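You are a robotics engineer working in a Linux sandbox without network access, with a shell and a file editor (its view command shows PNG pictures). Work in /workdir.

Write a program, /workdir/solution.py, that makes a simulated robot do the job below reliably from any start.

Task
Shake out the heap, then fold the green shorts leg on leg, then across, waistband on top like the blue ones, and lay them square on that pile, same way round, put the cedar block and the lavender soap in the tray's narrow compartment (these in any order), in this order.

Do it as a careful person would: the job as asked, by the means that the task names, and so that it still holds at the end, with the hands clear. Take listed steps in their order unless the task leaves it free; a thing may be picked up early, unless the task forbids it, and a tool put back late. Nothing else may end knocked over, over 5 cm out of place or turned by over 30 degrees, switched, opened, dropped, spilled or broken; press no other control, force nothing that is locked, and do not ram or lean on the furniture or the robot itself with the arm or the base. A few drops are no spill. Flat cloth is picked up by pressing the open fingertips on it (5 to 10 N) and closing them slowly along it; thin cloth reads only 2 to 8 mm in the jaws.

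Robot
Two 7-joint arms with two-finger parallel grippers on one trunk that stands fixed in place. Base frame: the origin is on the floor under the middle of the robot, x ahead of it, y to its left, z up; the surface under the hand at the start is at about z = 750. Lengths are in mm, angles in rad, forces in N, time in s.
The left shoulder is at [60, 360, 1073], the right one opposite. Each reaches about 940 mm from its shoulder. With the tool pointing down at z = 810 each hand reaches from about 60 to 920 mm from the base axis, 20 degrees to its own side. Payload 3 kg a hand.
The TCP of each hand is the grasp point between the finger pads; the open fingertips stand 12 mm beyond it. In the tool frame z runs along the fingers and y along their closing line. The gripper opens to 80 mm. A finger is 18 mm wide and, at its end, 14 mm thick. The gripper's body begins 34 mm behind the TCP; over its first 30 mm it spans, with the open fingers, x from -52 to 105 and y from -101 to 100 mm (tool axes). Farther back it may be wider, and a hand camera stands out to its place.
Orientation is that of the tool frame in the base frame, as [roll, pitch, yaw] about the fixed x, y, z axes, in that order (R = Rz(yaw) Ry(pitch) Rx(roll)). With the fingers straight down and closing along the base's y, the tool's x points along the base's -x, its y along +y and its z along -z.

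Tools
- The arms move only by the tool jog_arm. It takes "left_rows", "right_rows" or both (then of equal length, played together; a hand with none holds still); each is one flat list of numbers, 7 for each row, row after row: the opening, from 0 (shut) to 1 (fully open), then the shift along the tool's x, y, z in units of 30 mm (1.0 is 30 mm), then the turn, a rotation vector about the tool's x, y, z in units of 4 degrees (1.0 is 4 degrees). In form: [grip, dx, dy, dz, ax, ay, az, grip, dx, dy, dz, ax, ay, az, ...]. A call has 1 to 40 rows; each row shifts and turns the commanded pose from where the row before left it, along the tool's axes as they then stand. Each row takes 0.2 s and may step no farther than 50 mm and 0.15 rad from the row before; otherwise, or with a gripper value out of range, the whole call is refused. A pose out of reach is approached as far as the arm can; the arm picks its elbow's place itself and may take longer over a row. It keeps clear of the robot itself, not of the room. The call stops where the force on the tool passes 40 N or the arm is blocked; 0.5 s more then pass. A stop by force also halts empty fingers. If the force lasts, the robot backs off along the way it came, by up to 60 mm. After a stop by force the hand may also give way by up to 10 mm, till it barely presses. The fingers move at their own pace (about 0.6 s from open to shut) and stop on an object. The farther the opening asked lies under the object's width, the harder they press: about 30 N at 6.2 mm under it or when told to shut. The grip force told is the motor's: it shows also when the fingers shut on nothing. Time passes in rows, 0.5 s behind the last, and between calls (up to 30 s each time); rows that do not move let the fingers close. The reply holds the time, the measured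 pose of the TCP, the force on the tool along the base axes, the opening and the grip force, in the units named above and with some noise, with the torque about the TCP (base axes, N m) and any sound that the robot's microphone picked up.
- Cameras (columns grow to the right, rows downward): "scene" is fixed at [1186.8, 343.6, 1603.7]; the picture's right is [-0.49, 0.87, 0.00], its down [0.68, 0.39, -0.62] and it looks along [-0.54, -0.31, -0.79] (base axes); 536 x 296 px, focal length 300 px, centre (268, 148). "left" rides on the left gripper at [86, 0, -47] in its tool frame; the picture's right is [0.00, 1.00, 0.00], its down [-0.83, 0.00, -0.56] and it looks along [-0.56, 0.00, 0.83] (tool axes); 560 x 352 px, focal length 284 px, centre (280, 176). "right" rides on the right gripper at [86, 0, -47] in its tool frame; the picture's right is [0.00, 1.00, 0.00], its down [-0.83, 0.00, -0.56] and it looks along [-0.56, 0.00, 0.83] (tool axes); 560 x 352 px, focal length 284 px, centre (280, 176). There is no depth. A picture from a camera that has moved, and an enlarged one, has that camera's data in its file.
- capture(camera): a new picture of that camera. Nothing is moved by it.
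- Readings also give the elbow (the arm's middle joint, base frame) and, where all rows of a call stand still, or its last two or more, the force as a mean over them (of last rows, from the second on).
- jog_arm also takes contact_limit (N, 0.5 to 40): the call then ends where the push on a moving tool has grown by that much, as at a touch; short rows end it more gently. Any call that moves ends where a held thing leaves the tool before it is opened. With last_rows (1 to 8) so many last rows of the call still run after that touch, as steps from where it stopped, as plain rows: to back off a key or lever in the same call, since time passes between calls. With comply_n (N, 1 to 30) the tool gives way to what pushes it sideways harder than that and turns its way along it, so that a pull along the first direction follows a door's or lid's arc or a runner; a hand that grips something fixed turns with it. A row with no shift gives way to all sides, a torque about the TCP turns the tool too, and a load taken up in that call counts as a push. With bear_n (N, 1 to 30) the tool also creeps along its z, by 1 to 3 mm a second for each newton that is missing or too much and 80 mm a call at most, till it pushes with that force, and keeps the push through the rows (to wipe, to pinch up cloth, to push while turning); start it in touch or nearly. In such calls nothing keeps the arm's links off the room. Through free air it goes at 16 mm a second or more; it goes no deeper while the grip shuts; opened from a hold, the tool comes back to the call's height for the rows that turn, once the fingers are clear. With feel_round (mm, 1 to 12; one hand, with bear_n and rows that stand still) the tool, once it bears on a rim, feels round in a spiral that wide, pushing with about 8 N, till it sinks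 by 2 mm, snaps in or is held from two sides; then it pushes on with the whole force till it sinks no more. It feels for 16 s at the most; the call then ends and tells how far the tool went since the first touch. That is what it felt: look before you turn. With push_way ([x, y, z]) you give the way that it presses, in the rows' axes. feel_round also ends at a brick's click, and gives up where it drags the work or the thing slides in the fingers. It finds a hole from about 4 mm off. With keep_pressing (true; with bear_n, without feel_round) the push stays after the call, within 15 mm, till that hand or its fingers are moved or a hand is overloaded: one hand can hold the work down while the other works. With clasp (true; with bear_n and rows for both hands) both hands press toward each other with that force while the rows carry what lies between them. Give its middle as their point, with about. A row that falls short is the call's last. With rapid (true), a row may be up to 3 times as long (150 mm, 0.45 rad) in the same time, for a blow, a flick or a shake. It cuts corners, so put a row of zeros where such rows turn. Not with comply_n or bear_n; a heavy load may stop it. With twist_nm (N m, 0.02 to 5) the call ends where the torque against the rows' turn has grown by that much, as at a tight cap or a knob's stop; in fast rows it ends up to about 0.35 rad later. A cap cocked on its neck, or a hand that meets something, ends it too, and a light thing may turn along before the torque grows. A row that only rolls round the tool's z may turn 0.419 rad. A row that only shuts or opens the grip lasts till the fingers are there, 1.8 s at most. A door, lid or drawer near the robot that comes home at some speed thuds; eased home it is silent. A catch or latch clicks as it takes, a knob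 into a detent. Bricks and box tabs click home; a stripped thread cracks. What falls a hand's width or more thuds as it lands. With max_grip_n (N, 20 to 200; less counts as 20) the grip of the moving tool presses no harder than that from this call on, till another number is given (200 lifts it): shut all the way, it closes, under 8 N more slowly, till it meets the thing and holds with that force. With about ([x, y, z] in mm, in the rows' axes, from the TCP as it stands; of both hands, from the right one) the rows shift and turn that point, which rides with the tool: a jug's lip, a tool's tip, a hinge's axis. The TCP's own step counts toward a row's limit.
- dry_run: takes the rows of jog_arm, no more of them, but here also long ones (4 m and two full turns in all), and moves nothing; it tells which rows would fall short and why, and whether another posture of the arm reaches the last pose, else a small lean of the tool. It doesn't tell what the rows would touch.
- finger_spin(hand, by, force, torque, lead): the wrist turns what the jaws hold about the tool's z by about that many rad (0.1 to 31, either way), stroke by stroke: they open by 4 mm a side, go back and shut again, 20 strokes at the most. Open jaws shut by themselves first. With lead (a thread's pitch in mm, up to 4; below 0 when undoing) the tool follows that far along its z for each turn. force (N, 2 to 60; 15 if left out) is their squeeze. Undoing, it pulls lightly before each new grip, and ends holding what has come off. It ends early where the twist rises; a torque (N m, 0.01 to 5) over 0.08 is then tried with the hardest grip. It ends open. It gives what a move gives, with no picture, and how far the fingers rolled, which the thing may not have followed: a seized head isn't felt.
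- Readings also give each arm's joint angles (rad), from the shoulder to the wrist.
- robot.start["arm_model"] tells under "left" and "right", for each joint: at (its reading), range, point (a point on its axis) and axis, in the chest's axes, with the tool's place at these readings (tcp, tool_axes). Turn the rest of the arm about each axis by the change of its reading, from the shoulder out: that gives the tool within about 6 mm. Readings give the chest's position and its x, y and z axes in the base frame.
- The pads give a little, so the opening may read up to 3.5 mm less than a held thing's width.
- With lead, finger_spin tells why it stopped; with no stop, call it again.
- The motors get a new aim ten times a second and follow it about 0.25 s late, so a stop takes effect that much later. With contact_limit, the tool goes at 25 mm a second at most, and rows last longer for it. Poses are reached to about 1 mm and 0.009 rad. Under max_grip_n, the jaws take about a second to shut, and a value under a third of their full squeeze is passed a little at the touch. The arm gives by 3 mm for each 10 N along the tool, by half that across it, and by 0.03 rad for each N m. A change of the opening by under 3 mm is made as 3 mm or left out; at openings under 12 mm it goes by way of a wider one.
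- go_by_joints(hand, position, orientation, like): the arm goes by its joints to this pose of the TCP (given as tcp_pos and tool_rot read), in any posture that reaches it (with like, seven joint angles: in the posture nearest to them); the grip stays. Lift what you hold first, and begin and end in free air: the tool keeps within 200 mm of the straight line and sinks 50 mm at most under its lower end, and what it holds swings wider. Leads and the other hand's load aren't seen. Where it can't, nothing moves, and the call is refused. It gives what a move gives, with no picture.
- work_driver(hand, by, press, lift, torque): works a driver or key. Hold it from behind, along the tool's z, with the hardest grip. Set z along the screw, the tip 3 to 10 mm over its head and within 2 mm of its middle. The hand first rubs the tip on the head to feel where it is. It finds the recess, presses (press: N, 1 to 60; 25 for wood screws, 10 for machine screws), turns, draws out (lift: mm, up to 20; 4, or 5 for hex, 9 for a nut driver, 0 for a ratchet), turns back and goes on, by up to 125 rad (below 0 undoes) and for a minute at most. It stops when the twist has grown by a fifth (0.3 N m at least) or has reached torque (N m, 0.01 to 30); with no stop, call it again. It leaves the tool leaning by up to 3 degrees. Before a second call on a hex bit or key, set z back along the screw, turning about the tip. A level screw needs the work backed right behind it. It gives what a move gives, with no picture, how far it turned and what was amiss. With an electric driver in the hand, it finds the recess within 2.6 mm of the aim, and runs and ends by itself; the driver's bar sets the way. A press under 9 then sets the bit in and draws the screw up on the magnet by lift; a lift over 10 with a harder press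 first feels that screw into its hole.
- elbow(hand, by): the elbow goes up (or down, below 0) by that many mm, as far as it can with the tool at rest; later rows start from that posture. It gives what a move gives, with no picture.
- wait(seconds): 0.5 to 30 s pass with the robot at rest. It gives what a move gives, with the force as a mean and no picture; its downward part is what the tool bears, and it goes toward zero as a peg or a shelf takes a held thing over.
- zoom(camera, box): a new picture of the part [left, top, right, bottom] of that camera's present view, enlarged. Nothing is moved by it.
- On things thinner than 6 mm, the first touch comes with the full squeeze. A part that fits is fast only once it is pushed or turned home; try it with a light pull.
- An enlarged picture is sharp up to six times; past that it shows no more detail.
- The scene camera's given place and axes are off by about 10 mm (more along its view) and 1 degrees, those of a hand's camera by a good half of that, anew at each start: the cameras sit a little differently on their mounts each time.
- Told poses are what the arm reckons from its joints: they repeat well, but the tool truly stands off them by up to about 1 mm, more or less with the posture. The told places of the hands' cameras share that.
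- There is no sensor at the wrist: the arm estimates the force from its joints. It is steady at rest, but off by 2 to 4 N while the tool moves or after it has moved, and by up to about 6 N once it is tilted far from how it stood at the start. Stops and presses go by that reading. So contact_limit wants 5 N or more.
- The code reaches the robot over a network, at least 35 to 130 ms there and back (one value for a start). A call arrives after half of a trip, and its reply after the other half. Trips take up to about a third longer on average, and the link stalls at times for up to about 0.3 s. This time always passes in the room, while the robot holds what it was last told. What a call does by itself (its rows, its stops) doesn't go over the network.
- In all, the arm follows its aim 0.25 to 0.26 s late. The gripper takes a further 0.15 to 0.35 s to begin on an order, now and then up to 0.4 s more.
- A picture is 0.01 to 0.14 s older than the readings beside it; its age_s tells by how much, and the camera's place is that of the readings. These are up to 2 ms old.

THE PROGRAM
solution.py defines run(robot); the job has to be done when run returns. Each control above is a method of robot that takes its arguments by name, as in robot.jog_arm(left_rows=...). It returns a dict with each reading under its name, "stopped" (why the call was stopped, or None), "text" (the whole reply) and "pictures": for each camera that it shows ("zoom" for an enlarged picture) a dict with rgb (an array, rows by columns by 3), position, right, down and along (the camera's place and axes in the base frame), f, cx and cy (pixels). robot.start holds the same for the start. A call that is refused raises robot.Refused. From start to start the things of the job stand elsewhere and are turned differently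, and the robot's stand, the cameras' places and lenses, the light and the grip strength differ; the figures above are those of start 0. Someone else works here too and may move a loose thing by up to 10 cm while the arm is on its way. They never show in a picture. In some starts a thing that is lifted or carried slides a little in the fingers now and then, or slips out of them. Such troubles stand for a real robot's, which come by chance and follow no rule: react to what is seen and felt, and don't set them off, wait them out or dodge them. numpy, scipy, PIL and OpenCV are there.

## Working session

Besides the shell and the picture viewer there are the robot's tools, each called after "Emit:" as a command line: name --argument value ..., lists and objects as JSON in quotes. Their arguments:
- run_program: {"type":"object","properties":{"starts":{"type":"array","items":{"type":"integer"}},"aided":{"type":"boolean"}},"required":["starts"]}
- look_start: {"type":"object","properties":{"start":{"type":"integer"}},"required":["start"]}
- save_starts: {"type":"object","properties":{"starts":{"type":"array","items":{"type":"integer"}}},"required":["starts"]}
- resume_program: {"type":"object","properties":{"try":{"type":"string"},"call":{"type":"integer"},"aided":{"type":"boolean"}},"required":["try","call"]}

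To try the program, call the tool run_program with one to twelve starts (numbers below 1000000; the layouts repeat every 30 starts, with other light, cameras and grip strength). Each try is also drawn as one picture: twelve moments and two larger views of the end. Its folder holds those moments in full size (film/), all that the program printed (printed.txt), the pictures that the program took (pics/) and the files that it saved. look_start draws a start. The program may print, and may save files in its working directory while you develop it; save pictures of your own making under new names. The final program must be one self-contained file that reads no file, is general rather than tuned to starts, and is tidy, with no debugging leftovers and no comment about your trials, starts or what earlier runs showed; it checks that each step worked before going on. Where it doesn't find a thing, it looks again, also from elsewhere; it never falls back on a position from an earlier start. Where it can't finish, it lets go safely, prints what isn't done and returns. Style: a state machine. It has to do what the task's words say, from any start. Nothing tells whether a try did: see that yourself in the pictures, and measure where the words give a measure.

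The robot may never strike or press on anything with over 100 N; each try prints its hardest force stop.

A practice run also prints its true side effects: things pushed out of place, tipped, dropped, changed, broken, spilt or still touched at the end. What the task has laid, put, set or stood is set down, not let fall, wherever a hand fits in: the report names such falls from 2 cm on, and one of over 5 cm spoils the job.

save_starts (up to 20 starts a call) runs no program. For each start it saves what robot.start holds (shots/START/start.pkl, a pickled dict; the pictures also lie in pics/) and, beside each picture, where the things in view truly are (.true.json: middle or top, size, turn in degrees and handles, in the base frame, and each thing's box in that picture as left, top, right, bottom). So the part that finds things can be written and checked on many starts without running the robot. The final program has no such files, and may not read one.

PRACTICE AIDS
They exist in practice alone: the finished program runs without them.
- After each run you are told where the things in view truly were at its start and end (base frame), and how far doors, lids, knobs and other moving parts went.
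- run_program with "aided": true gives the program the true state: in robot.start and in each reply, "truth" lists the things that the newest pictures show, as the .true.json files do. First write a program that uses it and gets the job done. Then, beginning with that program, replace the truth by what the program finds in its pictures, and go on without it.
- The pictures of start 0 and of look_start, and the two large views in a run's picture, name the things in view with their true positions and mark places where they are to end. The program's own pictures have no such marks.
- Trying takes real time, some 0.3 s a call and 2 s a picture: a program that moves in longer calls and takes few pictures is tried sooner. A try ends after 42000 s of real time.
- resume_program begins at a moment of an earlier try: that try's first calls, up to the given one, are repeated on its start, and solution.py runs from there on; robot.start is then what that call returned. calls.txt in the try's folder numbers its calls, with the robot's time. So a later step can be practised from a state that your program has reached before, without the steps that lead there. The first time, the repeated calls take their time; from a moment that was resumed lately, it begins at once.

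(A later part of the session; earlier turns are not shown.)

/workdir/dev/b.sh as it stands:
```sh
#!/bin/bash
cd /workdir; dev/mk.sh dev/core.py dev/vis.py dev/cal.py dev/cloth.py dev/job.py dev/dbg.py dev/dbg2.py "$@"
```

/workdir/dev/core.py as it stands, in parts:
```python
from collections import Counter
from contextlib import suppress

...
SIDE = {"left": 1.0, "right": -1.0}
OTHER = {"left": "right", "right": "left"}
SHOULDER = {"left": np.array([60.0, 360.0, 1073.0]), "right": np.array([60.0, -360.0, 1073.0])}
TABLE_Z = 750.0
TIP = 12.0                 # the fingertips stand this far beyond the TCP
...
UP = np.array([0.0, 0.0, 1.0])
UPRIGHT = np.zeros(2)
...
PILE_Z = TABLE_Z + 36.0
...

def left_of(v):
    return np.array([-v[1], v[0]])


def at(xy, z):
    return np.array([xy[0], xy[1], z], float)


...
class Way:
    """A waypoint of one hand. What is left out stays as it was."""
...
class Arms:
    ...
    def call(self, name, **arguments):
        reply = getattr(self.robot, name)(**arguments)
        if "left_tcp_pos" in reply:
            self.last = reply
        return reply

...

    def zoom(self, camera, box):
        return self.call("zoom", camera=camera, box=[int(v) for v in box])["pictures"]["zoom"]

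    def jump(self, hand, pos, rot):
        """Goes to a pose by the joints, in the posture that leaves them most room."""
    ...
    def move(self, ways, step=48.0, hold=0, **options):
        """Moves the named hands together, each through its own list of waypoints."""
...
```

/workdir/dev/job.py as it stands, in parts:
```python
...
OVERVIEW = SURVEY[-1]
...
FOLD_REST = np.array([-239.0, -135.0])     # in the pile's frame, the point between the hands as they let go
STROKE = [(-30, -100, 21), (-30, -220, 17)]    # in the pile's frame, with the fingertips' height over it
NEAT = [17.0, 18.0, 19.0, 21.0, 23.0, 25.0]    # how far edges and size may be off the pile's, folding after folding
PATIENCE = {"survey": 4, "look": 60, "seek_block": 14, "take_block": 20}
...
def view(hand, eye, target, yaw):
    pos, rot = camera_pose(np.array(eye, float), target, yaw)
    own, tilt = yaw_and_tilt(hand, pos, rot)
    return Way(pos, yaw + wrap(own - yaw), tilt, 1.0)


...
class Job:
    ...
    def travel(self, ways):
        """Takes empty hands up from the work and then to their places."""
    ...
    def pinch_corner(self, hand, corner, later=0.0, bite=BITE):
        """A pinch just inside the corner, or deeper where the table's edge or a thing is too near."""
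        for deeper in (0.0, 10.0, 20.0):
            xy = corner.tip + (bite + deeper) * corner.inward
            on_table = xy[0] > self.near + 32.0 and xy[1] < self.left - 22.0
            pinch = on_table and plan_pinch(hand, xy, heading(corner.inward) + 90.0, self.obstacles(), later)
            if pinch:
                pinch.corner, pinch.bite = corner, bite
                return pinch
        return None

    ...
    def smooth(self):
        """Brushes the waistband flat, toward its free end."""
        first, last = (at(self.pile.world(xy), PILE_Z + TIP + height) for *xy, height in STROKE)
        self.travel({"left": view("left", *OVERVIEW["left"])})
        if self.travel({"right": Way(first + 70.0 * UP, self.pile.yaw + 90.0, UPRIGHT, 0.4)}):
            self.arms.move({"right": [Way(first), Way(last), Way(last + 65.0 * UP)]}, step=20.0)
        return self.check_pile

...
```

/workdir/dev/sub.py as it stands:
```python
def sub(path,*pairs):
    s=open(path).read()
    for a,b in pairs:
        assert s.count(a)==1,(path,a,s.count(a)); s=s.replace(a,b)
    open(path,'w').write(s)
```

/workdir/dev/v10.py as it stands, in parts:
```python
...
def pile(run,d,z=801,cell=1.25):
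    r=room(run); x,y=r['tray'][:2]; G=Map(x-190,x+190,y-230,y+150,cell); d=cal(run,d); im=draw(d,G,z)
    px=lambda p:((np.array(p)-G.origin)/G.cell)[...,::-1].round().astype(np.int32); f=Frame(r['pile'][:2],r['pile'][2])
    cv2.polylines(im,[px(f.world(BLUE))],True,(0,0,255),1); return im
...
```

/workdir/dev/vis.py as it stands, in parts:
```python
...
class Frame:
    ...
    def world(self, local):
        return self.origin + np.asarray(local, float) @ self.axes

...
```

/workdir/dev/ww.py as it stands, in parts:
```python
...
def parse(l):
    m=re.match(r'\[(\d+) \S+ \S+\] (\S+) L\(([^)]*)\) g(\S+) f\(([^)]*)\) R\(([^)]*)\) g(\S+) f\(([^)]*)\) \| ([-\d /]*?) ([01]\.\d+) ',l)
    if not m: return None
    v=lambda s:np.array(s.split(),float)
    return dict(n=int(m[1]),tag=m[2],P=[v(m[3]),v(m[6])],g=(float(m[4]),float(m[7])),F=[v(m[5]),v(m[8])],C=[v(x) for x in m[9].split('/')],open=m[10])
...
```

```bash
cd /workdir; python3 - <<'EOF'
import glob,re
n=0
for d in sorted(glob.glob('runs/0[123]*_start*')):
    try: L=open(d+'/log.txt').read().split('\n')
    except Exception: continue
    for i,l in enumerate(L):
        m=re.search(r'r\] (\w+) (.*) \|.*stopped in row (\d+) \((\w+) hand\): the force on the tool passed its limit at (\d+)',l)
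        if m:
            p=[k for k in L[:i] if re.search(r'r\] ',k)][-1]; t=lambda s:float(re.match(r'\[\d+ ([\d.]+)s',s)[1])
            print(d[5:],m[1],m[4],'row',m[3],m[5]+'N',f'{t(l)-t(p):.1f}s',m[2],'| before',re.search(r'r\] \w+ (.*?) \|',p)[1])
EOF
grep -c 'bear_n' runs/031_start54/calls.txt; head -c 600 runs/031_start54/calls.txt
```

```text
015_start6 spread right row 29 132N 6.6s L(796 278 781) g4.6 f(0 -5 3) R(798 98 787) g4.0 f(0 4 2) | before L(280 280 1331) g4.6 f(2 -5 -2) R(281 103 1329) g4.0 f(1 3 -1)
019_start0 lift_heap left row 7 40N 3.7s L(520 249 763) g6.0 f(-0 -0 0) R(534 -340 1126) g79.6 f(0 1 -1) | before L(521 248 773) g75.7 f(0 -2 1) R(534 -340 1126) g79.6 f(0 1 -1)
019_start13 let_go left row 1 40N 1.7s L(737 -19 763) g55.8 f(-1 -0 3) R(534 -340 1126) g60.1 f(1 -0 -0) | before L(735 -21 763) g0.0 f(-2 1 7) R(534 -340 1126) g79.9 f(1 0 -1)
019_start15 lift_heap left row 5 40N 2.6s L(446 189 763) g37.4 f(-1 -0 -2) R(536 -336 1123) g80.0 f(2 -1 0) | before L(446 189 771) g76.0 f(-1 -1 -1) R(536 -336 1123) g80.0 f(2 -1 1)
021_start15 take_corners left row 5 58N 2.4s L(411 391 762) g36.2 f(-2 -1 3) R(395 57 765) g37.1 f(1 0 1) | before L(410 390 774) g75.8 f(0 -0 -1) R(395 56 773) g75.7 f(1 0 -1)
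021_start3 lift_heap left row 6 40N 2.7s L(471 140 762) g16.4 f(1 3 2) R(534 -340 1126) g80.1 f(1 1 1) | before L(472 140 774) g75.9 f(0 3 -0) R(534 -340 1126) g80.1 f(1 0 1)
021_start6 lift_heap left row 7 40N 4.2s L(805 -51 766) g3.9 f(1 2 0) R(533 -339 1124) g80.0 f(2 0 1) | before L(800 -49 770) g76.0 f(-1 1 2) R(533 -339 1124) g80.0 f(2 -1 -1)
022_start4 lift_heap left row 7 56N 2.8s L(828 -23 765) g2.2 f(-0 -4 -1) R(536 -339 1125) g79.5 f(-0 1 1) | before L(820 -21 776) g75.8 f(-2 -4 -1) R(536 -339 1125) g79.5 f(-1 1 2)
024_start34 take_block right row 7 40N 2.2s L(452 190 1264) g80.1 f(-0 0 0) R(752 -202 764) g79.6 f(-1 -2 1) | before L(452 190 1264) g80.1 f(-0 1 -0) R(752 -202 796) g79.6 f(0 -2 1)
024_start53 take_corners right row 5 48N 2.4s L(458 316 767) g37.2 f(1 -0 2) R(470 -85 762) g37.2 f(2 -1 0) | before L(458 316 774) g76.0 f(0 -0 1) R(469 -86 774) g76.0 f(0 1 -3)
024_start58 take_block right row 7 40N 2.1s L(453 190 1265) g79.6 f(2 1 -1) R(739 -140 765) g80.0 f(0 -1 2) | before L(453 190 1265) g79.6 f(-1 0 -0) R(739 -139 797) g80.0 f(0 -0 0)
024_start59 take_tail right row 7 40N 3.8s L(561 361 1236) g5.5 f(2 -2 -2) R(564 29 763) g4.2 f(-2 -1 -0) | before L(561 361 1236) g5.5 f(2 -2 -2) R(563 29 771) g75.6 f(-1 0 1)
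026_start62 change_hold left row 6 40N 2.9s L(541 113 762) g17.1 f(0 -0 1) R(481 -314 991) g80.0 f(1 -1 -1) | before L(540 113 772) g75.7 f(0 -1 -0) R(481 -314 991) g80.0 f(1 -1 -1)
026_start77 lift_heap left row 5 40N 3.0s L(538 301 762) g37.2 f(-1 -1 -0) R(535 -338 1123) g79.8 f(1 0 0) | before L(537 300 770) g75.9 f(-2 -1 -1) R(534 -338 1123) g79.8 f(1 0 0)
031_start54 change_hold left row 6 40N 2.9s L(574 68 762) g19.1 f(-1 1 0) R(480 -313 995) g80.0 f(-1 2 -1) | before L(573 67 770) g76.2 f(-1 -2 2) R(479 -313 995) g80.0 f(-1 2 -1)
031_start54 take_corners left row 7 47N 4.6s L(389 387 764) g3.6 f(0 -0 0) R(376 57 764) g4.0 f(1 1 3) | before L(391 387 776) g75.8 f(0 1 -1) R(375 55 772) g76.0 f(1 -1 0)
031_start54 take_corners left row 7 66N 2.7s L(408 374 763) g3.8 f(-1 -2 -1) R(389 47 764) g4.2 f(1 2 3) | before L(407 374 772) g76.0 f(1 0 -0) R(388 45 771) g75.6 f(-0 0 2)
031_start93 take_corners right row 4 40N 1.7s L(408 295 764) g56.7 f(1 2 1) R(429 -13 763) g56.7 f(-1 0 -1) | before L(408 295 770) g75.9 f(0 2 -0) R(428 -13 769) g75.9 f(-2 0 -0)
0
1 1.8 s jog_arm
2 1.9 s capture
3 2.0 s capture
4 3.8 s jog_arm
5 3.9 s capture
6 4.0 s capture
7 6.8 s jog_arm
8 6.8 s capture
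9 6.9 s capture
10 14.4 s jog_arm
11 14.5 s capture
12 16.4 s jog_arm
13 17.8 s jog_arm
14 22.0 s jog_arm
15 25.1 s jog_arm
16 28.1 s jog_arm
17 28.2 s capture
18 32.4 s jog_arm
19 34.2 s jog_arm
20 36.5 s jog_arm
21 36.6 s capture
22 38.4 s jog_arm
23 40.1 s jog_arm
24 41.3 s jog_arm
25 44.2 s jog_arm
26 45.9 s jog_arm
27 48.6 s jog_arm
28 51.5 s jog_arm
29 51.6 s capture
30 54.6 s jog_arm
31 56.8 s jog_arm
32 58.2 s jog_arm
33 58.2 s capture
34 59.9 s jog_arm
35 61.
```

```bash
cd /workdir; python3 - <<'EOF'
exec(open('/workdir/dev/sub.py').read())
sub('dev/job.py',
('''        """Brushes the waistband flat, toward its free end."""
        first, last = (at(self.pile.world(xy), PILE_Z + TIP + height) for *xy, height in STROKE)
        self.travel({"left": view("left", *OVERVIEW["left"])})
        if self.travel({"right": Way(first + 70.0 * UP, self.pile.yaw + 90.0, UPRIGHT, 0.4)}):
            self.arms.move({"right": [Way(first), Way(last), Way(last + 65.0 * UP)]}, step=20.0)
''','''        """Pats the waistband's free end flat."""
        spot = at(self.pile.world(BAND_END), PILE_Z + TIP + 14.0)
        self.travel({"left": view("left", *OVERVIEW["left"])})
        if self.travel({"right": Way(spot + 80.0 * UP, self.pile.yaw, UPRIGHT, 0.45)}):
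            self.arms.move({"right": [Way(spot + 15.0 * UP), Way(spot), Way(), Way(), Way(spot + 70.0 * UP)]}, step=20.0)
'''),
('''STROKE = [(-30, -100, 21), (-30, -220, 17)]    # in the pile's frame, with the fingertips' height over it
''','''BAND_END = np.array([-28.0, -150.0])       # in the pile's frame too
'''),
('for deeper in (0.0, 10.0, 20.0):','for deeper in (0.0, 10.0, 20.0, 30.0):'))
sub('dev/core.py',('''    def zoom(self, camera, box):
        return self.call("zoom", camera=camera, box=[int(v) for v in box])["pictures"]["zoom"]

''',''),
('from collections import Counter\n','''"""Shakes out the green shorts, folds them onto the pile and puts the two blocks in the tray.

The shorts are passed from hold to hold (one tip, both ends, both hems, both ends of the waistband) till
they lie flat, lifted by their middle line so that leg falls on leg, lifted by the line of the cross fold,
and laid on the pile. A picture after each lay decides the next state. Lengths are in mm, headings in degrees.
"""
from collections import Counter
'''))
EOF
dev/b.sh dev/e12m.py && NEAR=-40 timeout 500 python3 dev/mock.py 1 | grep -v WRIST; grep smooth /tmp/mock/log.txt | head -3 | cut -c1-120
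dev/mk.sh dev/core.py dev/vis.py dev/cal.py dev/cloth.py dev/job.py; python3 - <<'EOF'
import ast,re
s=open('/workdir/solution.py').read(); t=ast.parse(s)
names=[n.name for n in ast.walk(t) if isinstance(n,(ast.FunctionDef,ast.ClassDef))]+[x.id for n in t.body if isinstance(n,ast.Assign) for tg in n.targets for x in ast.walk(tg) if isinstance(x,ast.Name)]
print('unused:',[n for n in set(names) if len(re.findall(r'\b'+n+r'\b',s))<2])
print('long:',[i+1 for i,l in enumerate(s.split('\n')) if len(l)>120], len(s.split('\n')))
print([l for l in s.split('\n') if re.search(r'truth|open\(|pickle|dlog|print\(',l)])
EOF
```

```text
The job is done.
clock 562.4 calls 341
[152 247.2s 9r] smooth L(453 190 1264) g80.0 f(0 0 0) R(402 -485 845) g30.0 f(0 0 0) | 530 158 751 / 550 50 751 / 561 39
[153 249.2s 9r] smooth L(453 190 1264) g80.0 f(0 0 0) R(658 -394 892) g36.0 f(0 0 0) | 530 158 751 / 550 50 751 / 561 39
[154 252.0s 9r] smooth L(453 190 1264) g80.0 f(0 0 0) R(658 -394 882) g36.0 f(0 0 0) | 530 158 751 / 550 50 751 / 561 39
unused: ['left_of', 'OTHER']
long: [1386] 1513
['        print("Not done: " + "; ".join(undone) + "." if undone else "The job is done.")']
```

```bash
cd /workdir; python3 - <<'EOF'
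exec(open('/workdir/dev/sub.py').read())
sub('dev/core.py',('''def left_of(v):
    return np.array([-v[1], v[0]])


''',''),('OTHER = {"left": "right", "right": "left"}\n',''))
sub('dev/job.py',('[Way(spot + 15.0 * UP), Way(spot), Way(), Way(), Way(spot + 70.0 * UP)]}, step=20.0)','[Way(spot + height * UP) for height in (15, 0, 0, 0, 70)]}, step=20.0)'))
EOF
dev/b.sh dev/e12m.py && NEAR=-40 timeout 500 python3 dev/mock.py 1 | grep -v WRIST
dev/mk.sh dev/core.py dev/vis.py dev/cal.py dev/cloth.py dev/job.py; cp solution.py dev/clean_A.py; tail -5 solution.py; awk 'length>120' solution.py
```

```text
The job is done.
clock 562.4 calls 341
        return self.seek_block if self.loose else self.finish


def run(robot):
    Job(robot).run()
```

Emit:
run_program --starts '[120,122,125,127,129,131,134,136,138,141,143,146]'

```text
start 120: the program ran to its end; ended at 337 s after 160 calls; force stops 0; side effects: none; picture: runs/032_start120/film.png
truly, at the start (base frame, mm): green shorts middle [586.0, 105.0, 781.0], its own corners (two of the hem, then the upper outer ends) [[633.0, 90.0, 751.0], [623.0, 212.0, 751.0], [514.0, 225.0, 755.0], [488.0, 66.0, 752.0]], the middle of its top edge [561.0, 175.0, 751.0], 19% lying open; cedar block middle [776.0, -200.0, 761.0], turned -108.0 degrees; tray's narrow compartment top [552.0, -178.0, 756.0], turned -92.0 degrees; lavender soap middle [777.0, -335.0, 762.0], turned -93.0 degrees; folded blue shorts middle [545.0, -392.0, 780.0], turned -92.0 degrees; pine linen tray middle [545.0, -347.0, 762.0], turned -92.0 degrees; folded blue shorts middle [527.0, -402.0, 764.0], turned -93.0 degrees
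truly, at the end (base frame, mm): green shorts middle [527.0, -374.0, 800.0], its own corners (two of the hem, then the upper outer ends) [[583.0, -510.0, 803.0], [539.0, -517.0, 791.0], [672.0, -449.0, 807.0], [652.0, -437.0, 789.0]], the middle of its top edge [687.0, -276.0, 793.0], 28% lying open; cedar block middle [507.0, -176.0, 767.0], turned 87.0 degrees; tray's narrow compartment top [552.0, -178.0, 756.0], turned -92.0 degrees; lavender soap middle [627.0, -171.0, 768.0], turned 176.0 degrees; folded blue shorts middle [545.0, -392.0, 780.0], turned -92.0 degrees; folded blue shorts middle [527.0, -402.0, 764.0], turned -93.0 degrees; pine linen tray middle [545.0, -347.0, 762.0], turned -92.0 degrees
The job is done.

start 122: the program ran to its end; ended at 759 s after 323 calls; force stops 0; side effects: none; picture: runs/032_start122/film.png
truly, at the start (base frame, mm): green shorts middle [574.0, 115.0, 781.0], its own corners (two of the hem, then the upper outer ends) [[527.0, 129.0, 751.0], [537.0, 7.0, 751.0], [646.0, -6.0, 755.0], [672.0, 154.0, 752.0]], the middle of its top edge [599.0, 44.0, 751.0], 19% lying open; cedar block middle [770.0, -140.0, 761.0], turned -85.0 degrees; tray's narrow compartment top [545.0, -226.0, 756.0], turned -91.0 degrees; lavender soap middle [772.0, -308.0, 762.0], turned -61.0 degrees; pine linen tray middle [543.0, -395.0, 762.0], turned -91.0 degrees; folded blue shorts middle [544.0, -440.0, 780.0], turned -90.0 degrees; folded blue shorts middle [527.0, -452.0, 764.0], turned -91.0 degrees
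truly, at the end (base frame, mm): green shorts middle [526.0, -412.0, 799.0], its own corners (two of the hem, then the upper outer ends) [[593.0, -560.0, 804.0], [574.0, -551.0, 791.0], [677.0, -477.0, 809.0], [685.0, -444.0, 797.0]], the middle of its top edge [673.0, -309.0, 807.0], 29% lying open; cedar block middle [500.0, -224.0, 767.0], turned -91.0 degrees; tray's narrow compartment top [545.0, -226.0, 756.0], turned -91.0 degrees; lavender soap middle [621.0, -220.0, 768.0], turned 8.0 degrees; folded blue shorts middle [544.0, -440.0, 780.0], turned -90.0 degrees; folded blue shorts middle [527.0, -452.0, 764.0], turned -91.0 degrees; pine linen tray middle [543.0, -395.0, 762.0], turned -91.0 degrees
The job is done.

start 125: the program ran to its end; ended at 275 s after 129 calls; force stops 1, the hardest at 57 N; side effects: none; picture: runs/032_start125/film.png
truly, at the start (base frame, mm): green shorts middle [576.0, 117.0, 781.0], its own corners (two of the hem, then the upper outer ends) [[530.0, 158.0, 751.0], [550.0, 50.0, 751.0], [561.0, 39.0, 783.0], [470.0, 115.0, 752.0]], the middle of its top edge [610.0, 37.0, 807.0], 22% lying open; cedar block middle [791.0, -153.0, 761.0], turned -86.0 degrees; tray's narrow compartment top [546.0, -189.0, 756.0], turned -89.0 degrees; lavender soap middle [770.0, -306.0, 762.0], turned -72.0 degrees; folded blue shorts middle [549.0, -402.0, 780.0], turned -89.0 degrees; pine linen tray middle [547.0, -358.0, 762.0], turned -89.0 degrees; folded blue shorts middle [533.0, -414.0, 764.0], turned -90.0 degrees
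truly, at the end (base frame, mm): green shorts middle [533.0, -383.0, 799.0], its own corners (two of the hem, then the upper outer ends) [[563.0, -516.0, 799.0], [622.0, -505.0, 793.0], [682.0, -426.0, 789.0], [674.0, -452.0, 815.0]], the middle of its top edge [680.0, -275.0, 810.0], 28% lying open; cedar block middle [499.0, -189.0, 767.0], turned 91.0 degrees; tray's narrow compartment top [546.0, -189.0, 756.0], turned -89.0 degrees; lavender soap middle [620.0, -178.0, 768.0], turned -179.0 degrees; folded blue shorts middle [549.0, -402.0, 780.0], turned -89.0 degrees; folded blue shorts middle [533.0, -414.0, 764.0], turned -90.0 degrees; pine linen tray middle [547.0, -358.0, 762.0], turned -89.0 degrees
The job is done.

start 127: the program ran to its end; ended at 279 s after 139 calls; force stops 0; side effects: none; picture: runs/032_start127/film.png
truly, at the start (base frame, mm): green shorts middle [584.0, 103.0, 781.0], its own corners (two of the hem, then the upper outer ends) [[630.0, 62.0, 751.0], [610.0, 169.0, 751.0], [600.0, 181.0, 783.0], [690.0, 105.0, 752.0]], the middle of its top edge [550.0, 183.0, 807.0], 22% lying open; cedar block middle [783.0, -171.0, 761.0], turned -120.0 degrees; tray's narrow compartment top [550.0, -181.0, 756.0], turned -90.0 degrees; lavender soap middle [773.0, -325.0, 762.0], turned -90.0 degrees; folded blue shorts middle [551.0, -395.0, 780.0], turned -89.0 degrees; pine linen tray middle [550.0, -350.0, 762.0], turned -90.0 degrees; folded blue shorts middle [535.0, -407.0, 764.0], turned -91.0 degrees
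truly, at the end (base frame, mm): green shorts middle [528.0, -378.0, 800.0], its own corners (two of the hem, then the upper outer ends) [[581.0, -515.0, 790.0], [624.0, -503.0, 796.0], [662.0, -412.0, 789.0], [679.0, -448.0, 806.0]], the middle of its top edge [679.0, -276.0, 817.0], 30% lying open; cedar block middle [506.0, -169.0, 767.0], turned 179.0 degrees; tray's narrow compartment top [550.0, -181.0, 756.0], turned -90.0 degrees; lavender soap middle [625.0, -172.0, 768.0], turned 0.0 degrees; folded blue shorts middle [551.0, -395.0, 780.0], turned -89.0 degrees; folded blue shorts middle [535.0, -407.0, 764.0], turned -91.0 degrees; pine linen tray middle [550.0, -350.0, 762.0], turned -90.0 degrees
The job is done.

start 129: the program ran to its end; ended at 290 s after 130 calls; force stops 0; side effects: none; picture: runs/032_start129/film.png
truly, at the start (base frame, mm): green shorts middle [586.0, 105.0, 781.0], its own corners (two of the hem, then the upper outer ends) [[633.0, 90.0, 751.0], [623.0, 212.0, 751.0], [514.0, 225.0, 755.0], [488.0, 66.0, 752.0]], the middle of its top edge [561.0, 175.0, 751.0], 19% lying open; cedar block middle [798.0, -137.0, 761.0], turned -70.0 degrees; tray's narrow compartment top [543.0, -224.0, 756.0], turned -93.0 degrees; lavender soap middle [784.0, -300.0, 762.0], turned -84.0 degrees; folded blue shorts middle [535.0, -438.0, 780.0], turned -92.0 degrees; pine linen tray middle [536.0, -393.0, 762.0], turned -93.0 degrees; folded blue shorts middle [518.0, -448.0, 764.0], turned -93.0 degrees
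truly, at the end (base frame, mm): green shorts middle [508.0, -416.0, 800.0], its own corners (two of the hem, then the upper outer ends) [[550.0, -562.0, 822.0], [530.0, -572.0, 793.0], [661.0, -484.0, 806.0], [653.0, -472.0, 791.0]], the middle of its top edge [669.0, -305.0, 802.0], 28% lying open; cedar block middle [497.0, -222.0, 767.0], turned -92.0 degrees; tray's narrow compartment top [543.0, -224.0, 756.0], turned -93.0 degrees; lavender soap middle [618.0, -220.0, 768.0], turned -3.0 degrees; folded blue shorts middle [535.0, -438.0, 780.0], turned -92.0 degrees; folded blue shorts middle [518.0, -448.0, 764.0], turned -93.0 degrees; pine linen tray middle [536.0, -393.0, 762.0], turned -93.0 degrees
The job is done.

start 131: the program ran to its end; ended at 707 s after 311 calls; force stops 1, the hardest at 40 N; side effects: none; picture: runs/032_start131/film.png
truly, at the start (base frame, mm): green shorts middle [574.0, 115.0, 781.0], its own corners (two of the hem, then the upper outer ends) [[527.0, 129.0, 751.0], [537.0, 7.0, 751.0], [646.0, -6.0, 755.0], [672.0, 154.0, 752.0]], the middle of its top edge [599.0, 44.0, 751.0], 19% lying open; cedar block middle [788.0, -157.0, 761.0], turned -112.0 degrees; tray's narrow compartment top [538.0, -193.0, 756.0], turned -89.0 degrees; lavender soap middle [795.0, -305.0, 762.0], turned -84.0 degrees; pine linen tray middle [541.0, -362.0, 762.0], turned -89.0 degrees; folded blue shorts middle [543.0, -406.0, 780.0], turned -88.0 degrees; folded blue shorts middle [527.0, -417.0, 764.0], turned -90.0 degrees
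truly, at the end (base frame, mm): green shorts middle [528.0, -384.0, 800.0], its own corners (two of the hem, then the upper outer ends) [[571.0, -530.0, 790.0], [620.0, -520.0, 802.0], [677.0, -435.0, 789.0], [680.0, -432.0, 814.0]], the middle of its top edge [669.0, -281.0, 822.0], 29% lying open; cedar block middle [494.0, -186.0, 767.0], turned -179.0 degrees; tray's narrow compartment top [538.0, -193.0, 756.0], turned -89.0 degrees; lavender soap middle [614.0, -191.0, 768.0], turned -88.0 degrees; folded blue shorts middle [542.0, -406.0, 780.0], turned -88.0 degrees; folded blue shorts middle [526.0, -417.0, 764.0], turned -90.0 degrees; pine linen tray middle [541.0, -362.0, 762.0], turned -89.0 degrees
The job is done.

start 134: the program ran to its end; ended at 658 s after 287 calls; force stops 1, the hardest at 40 N; side effects: none; picture: runs/032_start134/film.png
truly, at the start (base frame, mm): green shorts middle [576.0, 117.0, 781.0], its own corners (two of the hem, then the upper outer ends) [[530.0, 158.0, 751.0], [550.0, 50.0, 751.0], [561.0, 39.0, 783.0], [470.0, 115.0, 752.0]], the middle of its top edge [610.0, 37.0, 807.0], 22% lying open; cedar block middle [786.0, -152.0, 761.0], turned -102.0 degrees; tray's narrow compartment top [540.0, -220.0, 756.0], turned -89.0 degrees; lavender soap middle [782.0, -263.0, 762.0], turned -94.0 degrees; folded blue shorts middle [545.0, -434.0, 780.0], turned -88.0 degrees; folded blue shorts middle [529.0, -444.0, 764.0], turned -90.0 degrees; pine linen tray middle [543.0, -389.0, 762.0], turned -89.0 degrees
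truly, at the end (base frame, mm): green shorts middle [528.0, -418.0, 799.0], its own corners (two of the hem, then the upper outer ends) [[604.0, -567.0, 810.0], [592.0, -552.0, 790.0], [661.0, -498.0, 800.0], [680.0, -449.0, 791.0]], the middle of its top edge [677.0, -313.0, 817.0], 29% lying open; cedar block middle [496.0, -211.0, 767.0], turned 1.0 degrees; tray's narrow compartment top [540.0, -220.0, 756.0], turned -89.0 degrees; lavender soap middle [615.0, -209.0, 768.0], turned 0.0 degrees; folded blue shorts middle [545.0, -434.0, 780.0], turned -88.0 degrees; folded blue shorts middle [529.0, -444.0, 764.0], turned -90.0 degrees; pine linen tray middle [543.0, -389.0, 762.0], turned -89.0 degrees
The job is done.

start 136: the program ran to its end; ended at 505 s after 227 calls; force stops 0; side effects: none; picture: runs/032_start136/film.png
truly, at the start (base frame, mm): green shorts middle [574.0, 115.0, 781.0], its own corners (two of the hem, then the upper outer ends) [[527.0, 129.0, 751.0], [537.0, 7.0, 751.0], [646.0, -6.0, 755.0], [672.0, 154.0, 752.0]], the middle of its top edge [599.0, 44.0, 751.0], 19% lying open; cedar block middle [772.0, -137.0, 761.0], turned -71.0 degrees; tray's narrow compartment top [550.0, -196.0, 756.0], turned -90.0 degrees; lavender soap middle [788.0, -279.0, 762.0], turned -76.0 degrees; pine linen tray middle [551.0, -365.0, 762.0], turned -90.0 degrees; folded blue shorts middle [552.0, -410.0, 780.0], turned -89.0 degrees; folded blue shorts middle [536.0, -421.0, 764.0], turned -90.0 degrees
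truly, at the end (base frame, mm): green shorts middle [524.0, -388.0, 802.0], its own corners (two of the hem, then the upper outer ends) [[619.0, -525.0, 802.0], [569.0, -517.0, 789.0], [669.0, -435.0, 805.0], [645.0, -449.0, 798.0]], the middle of its top edge [658.0, -282.0, 795.0], 27% lying open; cedar block middle [505.0, -198.0, 767.0], turned -90.0 degrees; tray's narrow compartment top [550.0, -196.0, 756.0], turned -90.0 degrees; lavender soap middle [624.0, -188.0, 768.0], turned 0.0 degrees; folded blue shorts middle [552.0, -410.0, 780.0], turned -89.0 degrees; folded blue shorts middle [536.0, -421.0, 764.0], turned -90.0 degrees; pine linen tray middle [551.0, -365.0, 762.0], turned -90.0 degrees
The job is done.

start 138: the program ran to its end; ended at 291 s after 152 calls; force stops 0; side effects: none; picture: runs/032_start138/film.png
truly, at the start (base frame, mm): green shorts middle [574.0, 115.0, 781.0], its own corners (two of the hem, then the upper outer ends) [[527.0, 129.0, 751.0], [537.0, 7.0, 751.0], [646.0, -6.0, 755.0], [672.0, 154.0, 752.0]], the middle of its top edge [599.0, 44.0, 751.0], 19% lying open; cedar block middle [776.0, -199.0, 761.0], turned -95.0 degrees; tray's narrow compartment top [547.0, -181.0, 756.0], turned -93.0 degrees; lavender soap middle [778.0, -317.0, 762.0], turned -93.0 degrees; folded blue shorts middle [537.0, -394.0, 780.0], turned -92.0 degrees; pine linen tray middle [538.0, -349.0, 762.0], turned -93.0 degrees; folded blue shorts middle [520.0, -403.0, 764.0], turned -94.0 degrees
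truly, at the end (base frame, mm): green shorts middle [523.0, -370.0, 800.0], its own corners (two of the hem, then the upper outer ends) [[601.0, -508.0, 796.0], [558.0, -505.0, 789.0], [665.0, -442.0, 813.0], [648.0, -444.0, 797.0]], the middle of its top edge [683.0, -275.0, 797.0], 28% lying open; cedar block middle [501.0, -179.0, 767.0], turned -92.0 degrees; tray's narrow compartment top [546.0, -181.0, 756.0], turned -93.0 degrees; lavender soap middle [624.0, -160.0, 777.0], turned 178.0 degrees; folded blue shorts middle [537.0, -394.0, 780.0], turned -92.0 degrees; folded blue shorts middle [520.0, -403.0, 764.0], turned -94.0 degrees; pine linen tray middle [538.0, -349.0, 762.0], turned -93.0 degrees
Not done: put the lavender soap in the narrow compartment.

start 141: the program ran to its end; ended at 449 s after 199 calls; force stops 0; side effects: none; picture: runs/032_start141/film.png
truly, at the start (base frame, mm): green shorts middle [586.0, 105.0, 781.0], its own corners (two of the hem, then the upper outer ends) [[633.0, 90.0, 751.0], [623.0, 212.0, 751.0], [514.0, 225.0, 755.0], [488.0, 66.0, 752.0]], the middle of its top edge [561.0, 175.0, 751.0], 19% lying open; cedar block middle [784.0, -185.0, 761.0], turned -66.0 degrees; tray's narrow compartment top [534.0, -202.0, 756.0], turned -89.0 degrees; lavender soap middle [778.0, -294.0, 762.0], turned -91.0 degrees; folded blue shorts middle [538.0, -416.0, 780.0], turned -89.0 degrees; pine linen tray middle [536.0, -371.0, 762.0], turned -89.0 degrees; folded blue shorts middle [522.0, -427.0, 764.0], turned -90.0 degrees
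truly, at the end (base frame, mm): green shorts middle [506.0, -398.0, 803.0], its own corners (two of the hem, then the upper outer ends) [[586.0, -529.0, 796.0], [535.0, -514.0, 789.0], [660.0, -451.0, 806.0], [647.0, -429.0, 792.0]], the middle of its top edge [642.0, -285.0, 797.0], 28% lying open; cedar block middle [490.0, -203.0, 767.0], turned -89.0 degrees; tray's narrow compartment top [534.0, -202.0, 756.0], turned -89.0 degrees; lavender soap middle [610.0, -193.0, 768.0], turned 0.0 degrees; folded blue shorts middle [538.0, -416.0, 780.0], turned -89.0 degrees; folded blue shorts middle [522.0, -427.0, 764.0], turned -90.0 degrees; pine linen tray middle [536.0, -371.0, 762.0], turned -89.0 degrees
The job is done.

start 143: the program ran to its end; ended at 486 s after 216 calls; force stops 0; side effects: none; picture: runs/032_start143/film.png
truly, at the start (base frame, mm): green shorts middle [626.0, 67.0, 781.0], its own corners (two of the hem, then the upper outer ends) [[580.0, 108.0, 751.0], [600.0, 1.0, 751.0], [611.0, -11.0, 783.0], [520.0, 65.0, 752.0]], the middle of its top edge [660.0, -13.0, 807.0], 22% lying open; cedar block middle [845.0, -204.0, 761.0], turned -75.0 degrees; tray's narrow compartment top [587.0, -238.0, 756.0], turned -91.0 degrees; lavender soap middle [836.0, -368.0, 762.0], turned -101.0 degrees; pine linen tray middle [585.0, -407.0, 762.0], turned -91.0 degrees; folded blue shorts middle [586.0, -452.0, 780.0], turned -90.0 degrees; folded blue shorts middle [569.0, -464.0, 764.0], turned -91.0 degrees
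truly, at the end (base frame, mm): green shorts middle [574.0, -437.0, 799.0], its own corners (two of the hem, then the upper outer ends) [[641.0, -585.0, 801.0], [677.0, -574.0, 793.0], [710.0, -510.0, 790.0], [716.0, -505.0, 823.0]], the middle of its top edge [719.0, -329.0, 803.0], 28% lying open; cedar block middle [546.0, -235.0, 767.0], turned -89.0 degrees; tray's narrow compartment top [587.0, -238.0, 756.0], turned -91.0 degrees; lavender soap middle [664.0, -231.0, 768.0], turned -1.0 degrees; folded blue shorts middle [585.0, -452.0, 780.0], turned -90.0 degrees; pine linen tray middle [585.0, -407.0, 762.0], turned -91.0 degrees; folded blue shorts middle [569.0, -464.0, 764.0], turned -91.0 degrees
The job is done.

start 146: the program ran to its end; ended at 978 s after 411 calls; force stops 0; side effects: none; picture: runs/032_start146/film.png
truly, at the start (base frame, mm): green shorts middle [586.0, 105.0, 781.0], its own corners (two of the hem, then the upper outer ends) [[633.0, 90.0, 751.0], [623.0, 212.0, 751.0], [514.0, 225.0, 755.0], [488.0, 66.0, 752.0]], the middle of its top edge [561.0, 175.0, 751.0], 19% lying open; cedar block middle [788.0, -191.0, 761.0], turned -90.0 degrees; tray's narrow compartment top [554.0, -197.0, 756.0], turned -90.0 degrees; lavender soap middle [782.0, -293.0, 762.0], turned -101.0 degrees; folded blue shorts middle [555.0, -411.0, 780.0], turned -89.0 degrees; pine linen tray middle [554.0, -366.0, 762.0], turned -90.0 degrees; folded blue shorts middle [539.0, -422.0, 764.0], turned -91.0 degrees
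truly, at the end (base frame, mm): green shorts middle [532.0, -379.0, 803.0], its own corners (two of the hem, then the upper outer ends) [[561.0, -517.0, 800.0], [587.0, -515.0, 811.0], [679.0, -408.0, 791.0], [681.0, -452.0, 800.0]], the middle of its top edge [680.0, -290.0, 808.0], 27% lying open; cedar block middle [510.0, -196.0, 767.0], turned -90.0 degrees; tray's narrow compartment top [554.0, -197.0, 756.0], turned -90.0 degrees; lavender soap middle [629.0, -188.0, 768.0], turned -1.0 degrees; folded blue shorts middle [555.0, -411.0, 780.0], turned -89.0 degrees; folded blue shorts middle [538.0, -423.0, 764.0], turned -91.0 degrees; pine linen tray middle [554.0, -366.0, 762.0], turned -90.0 degrees
The job is done.
```

```bash
cd /workdir; ls; ls runs | tail -15; wc -l solution.py dev/*.py | head -20; cat runs/032_start138/printed.txt; tail -30 runs/032_start138/calls.txt | cut -c1-220
```

```text
__pycache__
dev
pics
runs
shots
solution.py
start0
031_start90
031_start92
031_start93
032_start120
032_start122
032_start125
032_start127
032_start129
032_start131
032_start134
032_start136
032_start138
032_start141
032_start143
032_start146
  1507 solution.py
    70 dev/cal.py
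    47 dev/chain.py
    22 dev/chopt.py
    21 dev/chopt2.py
  1507 dev/clean_A.py
   246 dev/cloth.py
   246 dev/cloth_026.py
   217 dev/cloth_old.py
    28 dev/col.py
    25 dev/col2.py
   306 dev/core.py
   300 dev/core_026.py
     9 dev/data.py
    33 dev/dbg.py
    54 dev/dbg2.py
    29 dev/e1.py
     9 dev/e10.py
    20 dev/e10m.py
    10 dev/e11.py
Not done: put the lavender soap in the narrow compartment.
123 260.1 s jog_arm
124 263.9 s jog_arm
125 266.4 s jog_arm
126 267.7 s jog_arm
127 269.0 s jog_arm
128 271.1 s jog_arm
129 271.2 s capture
130 272.6 s jog_arm
131 272.6 s capture
132 274.1 s jog_arm
133 274.1 s capture
134 275.7 s jog_arm
135 275.8 s capture
136 277.4 s jog_arm
137 277.4 s capture
138 278.9 s jog_arm
139 279.0 s capture
140 280.4 s jog_arm
141 280.5 s capture
142 282.0 s jog_arm
143 282.1 s capture
144 283.6 s jog_arm
145 283.7 s capture
146 285.1 s jog_arm
147 285.3 s capture
148 286.7 s jog_arm
149 286.8 s capture
150 288.2 s jog_arm
151 288.3 s capture
152 290.8 s jog_arm
```

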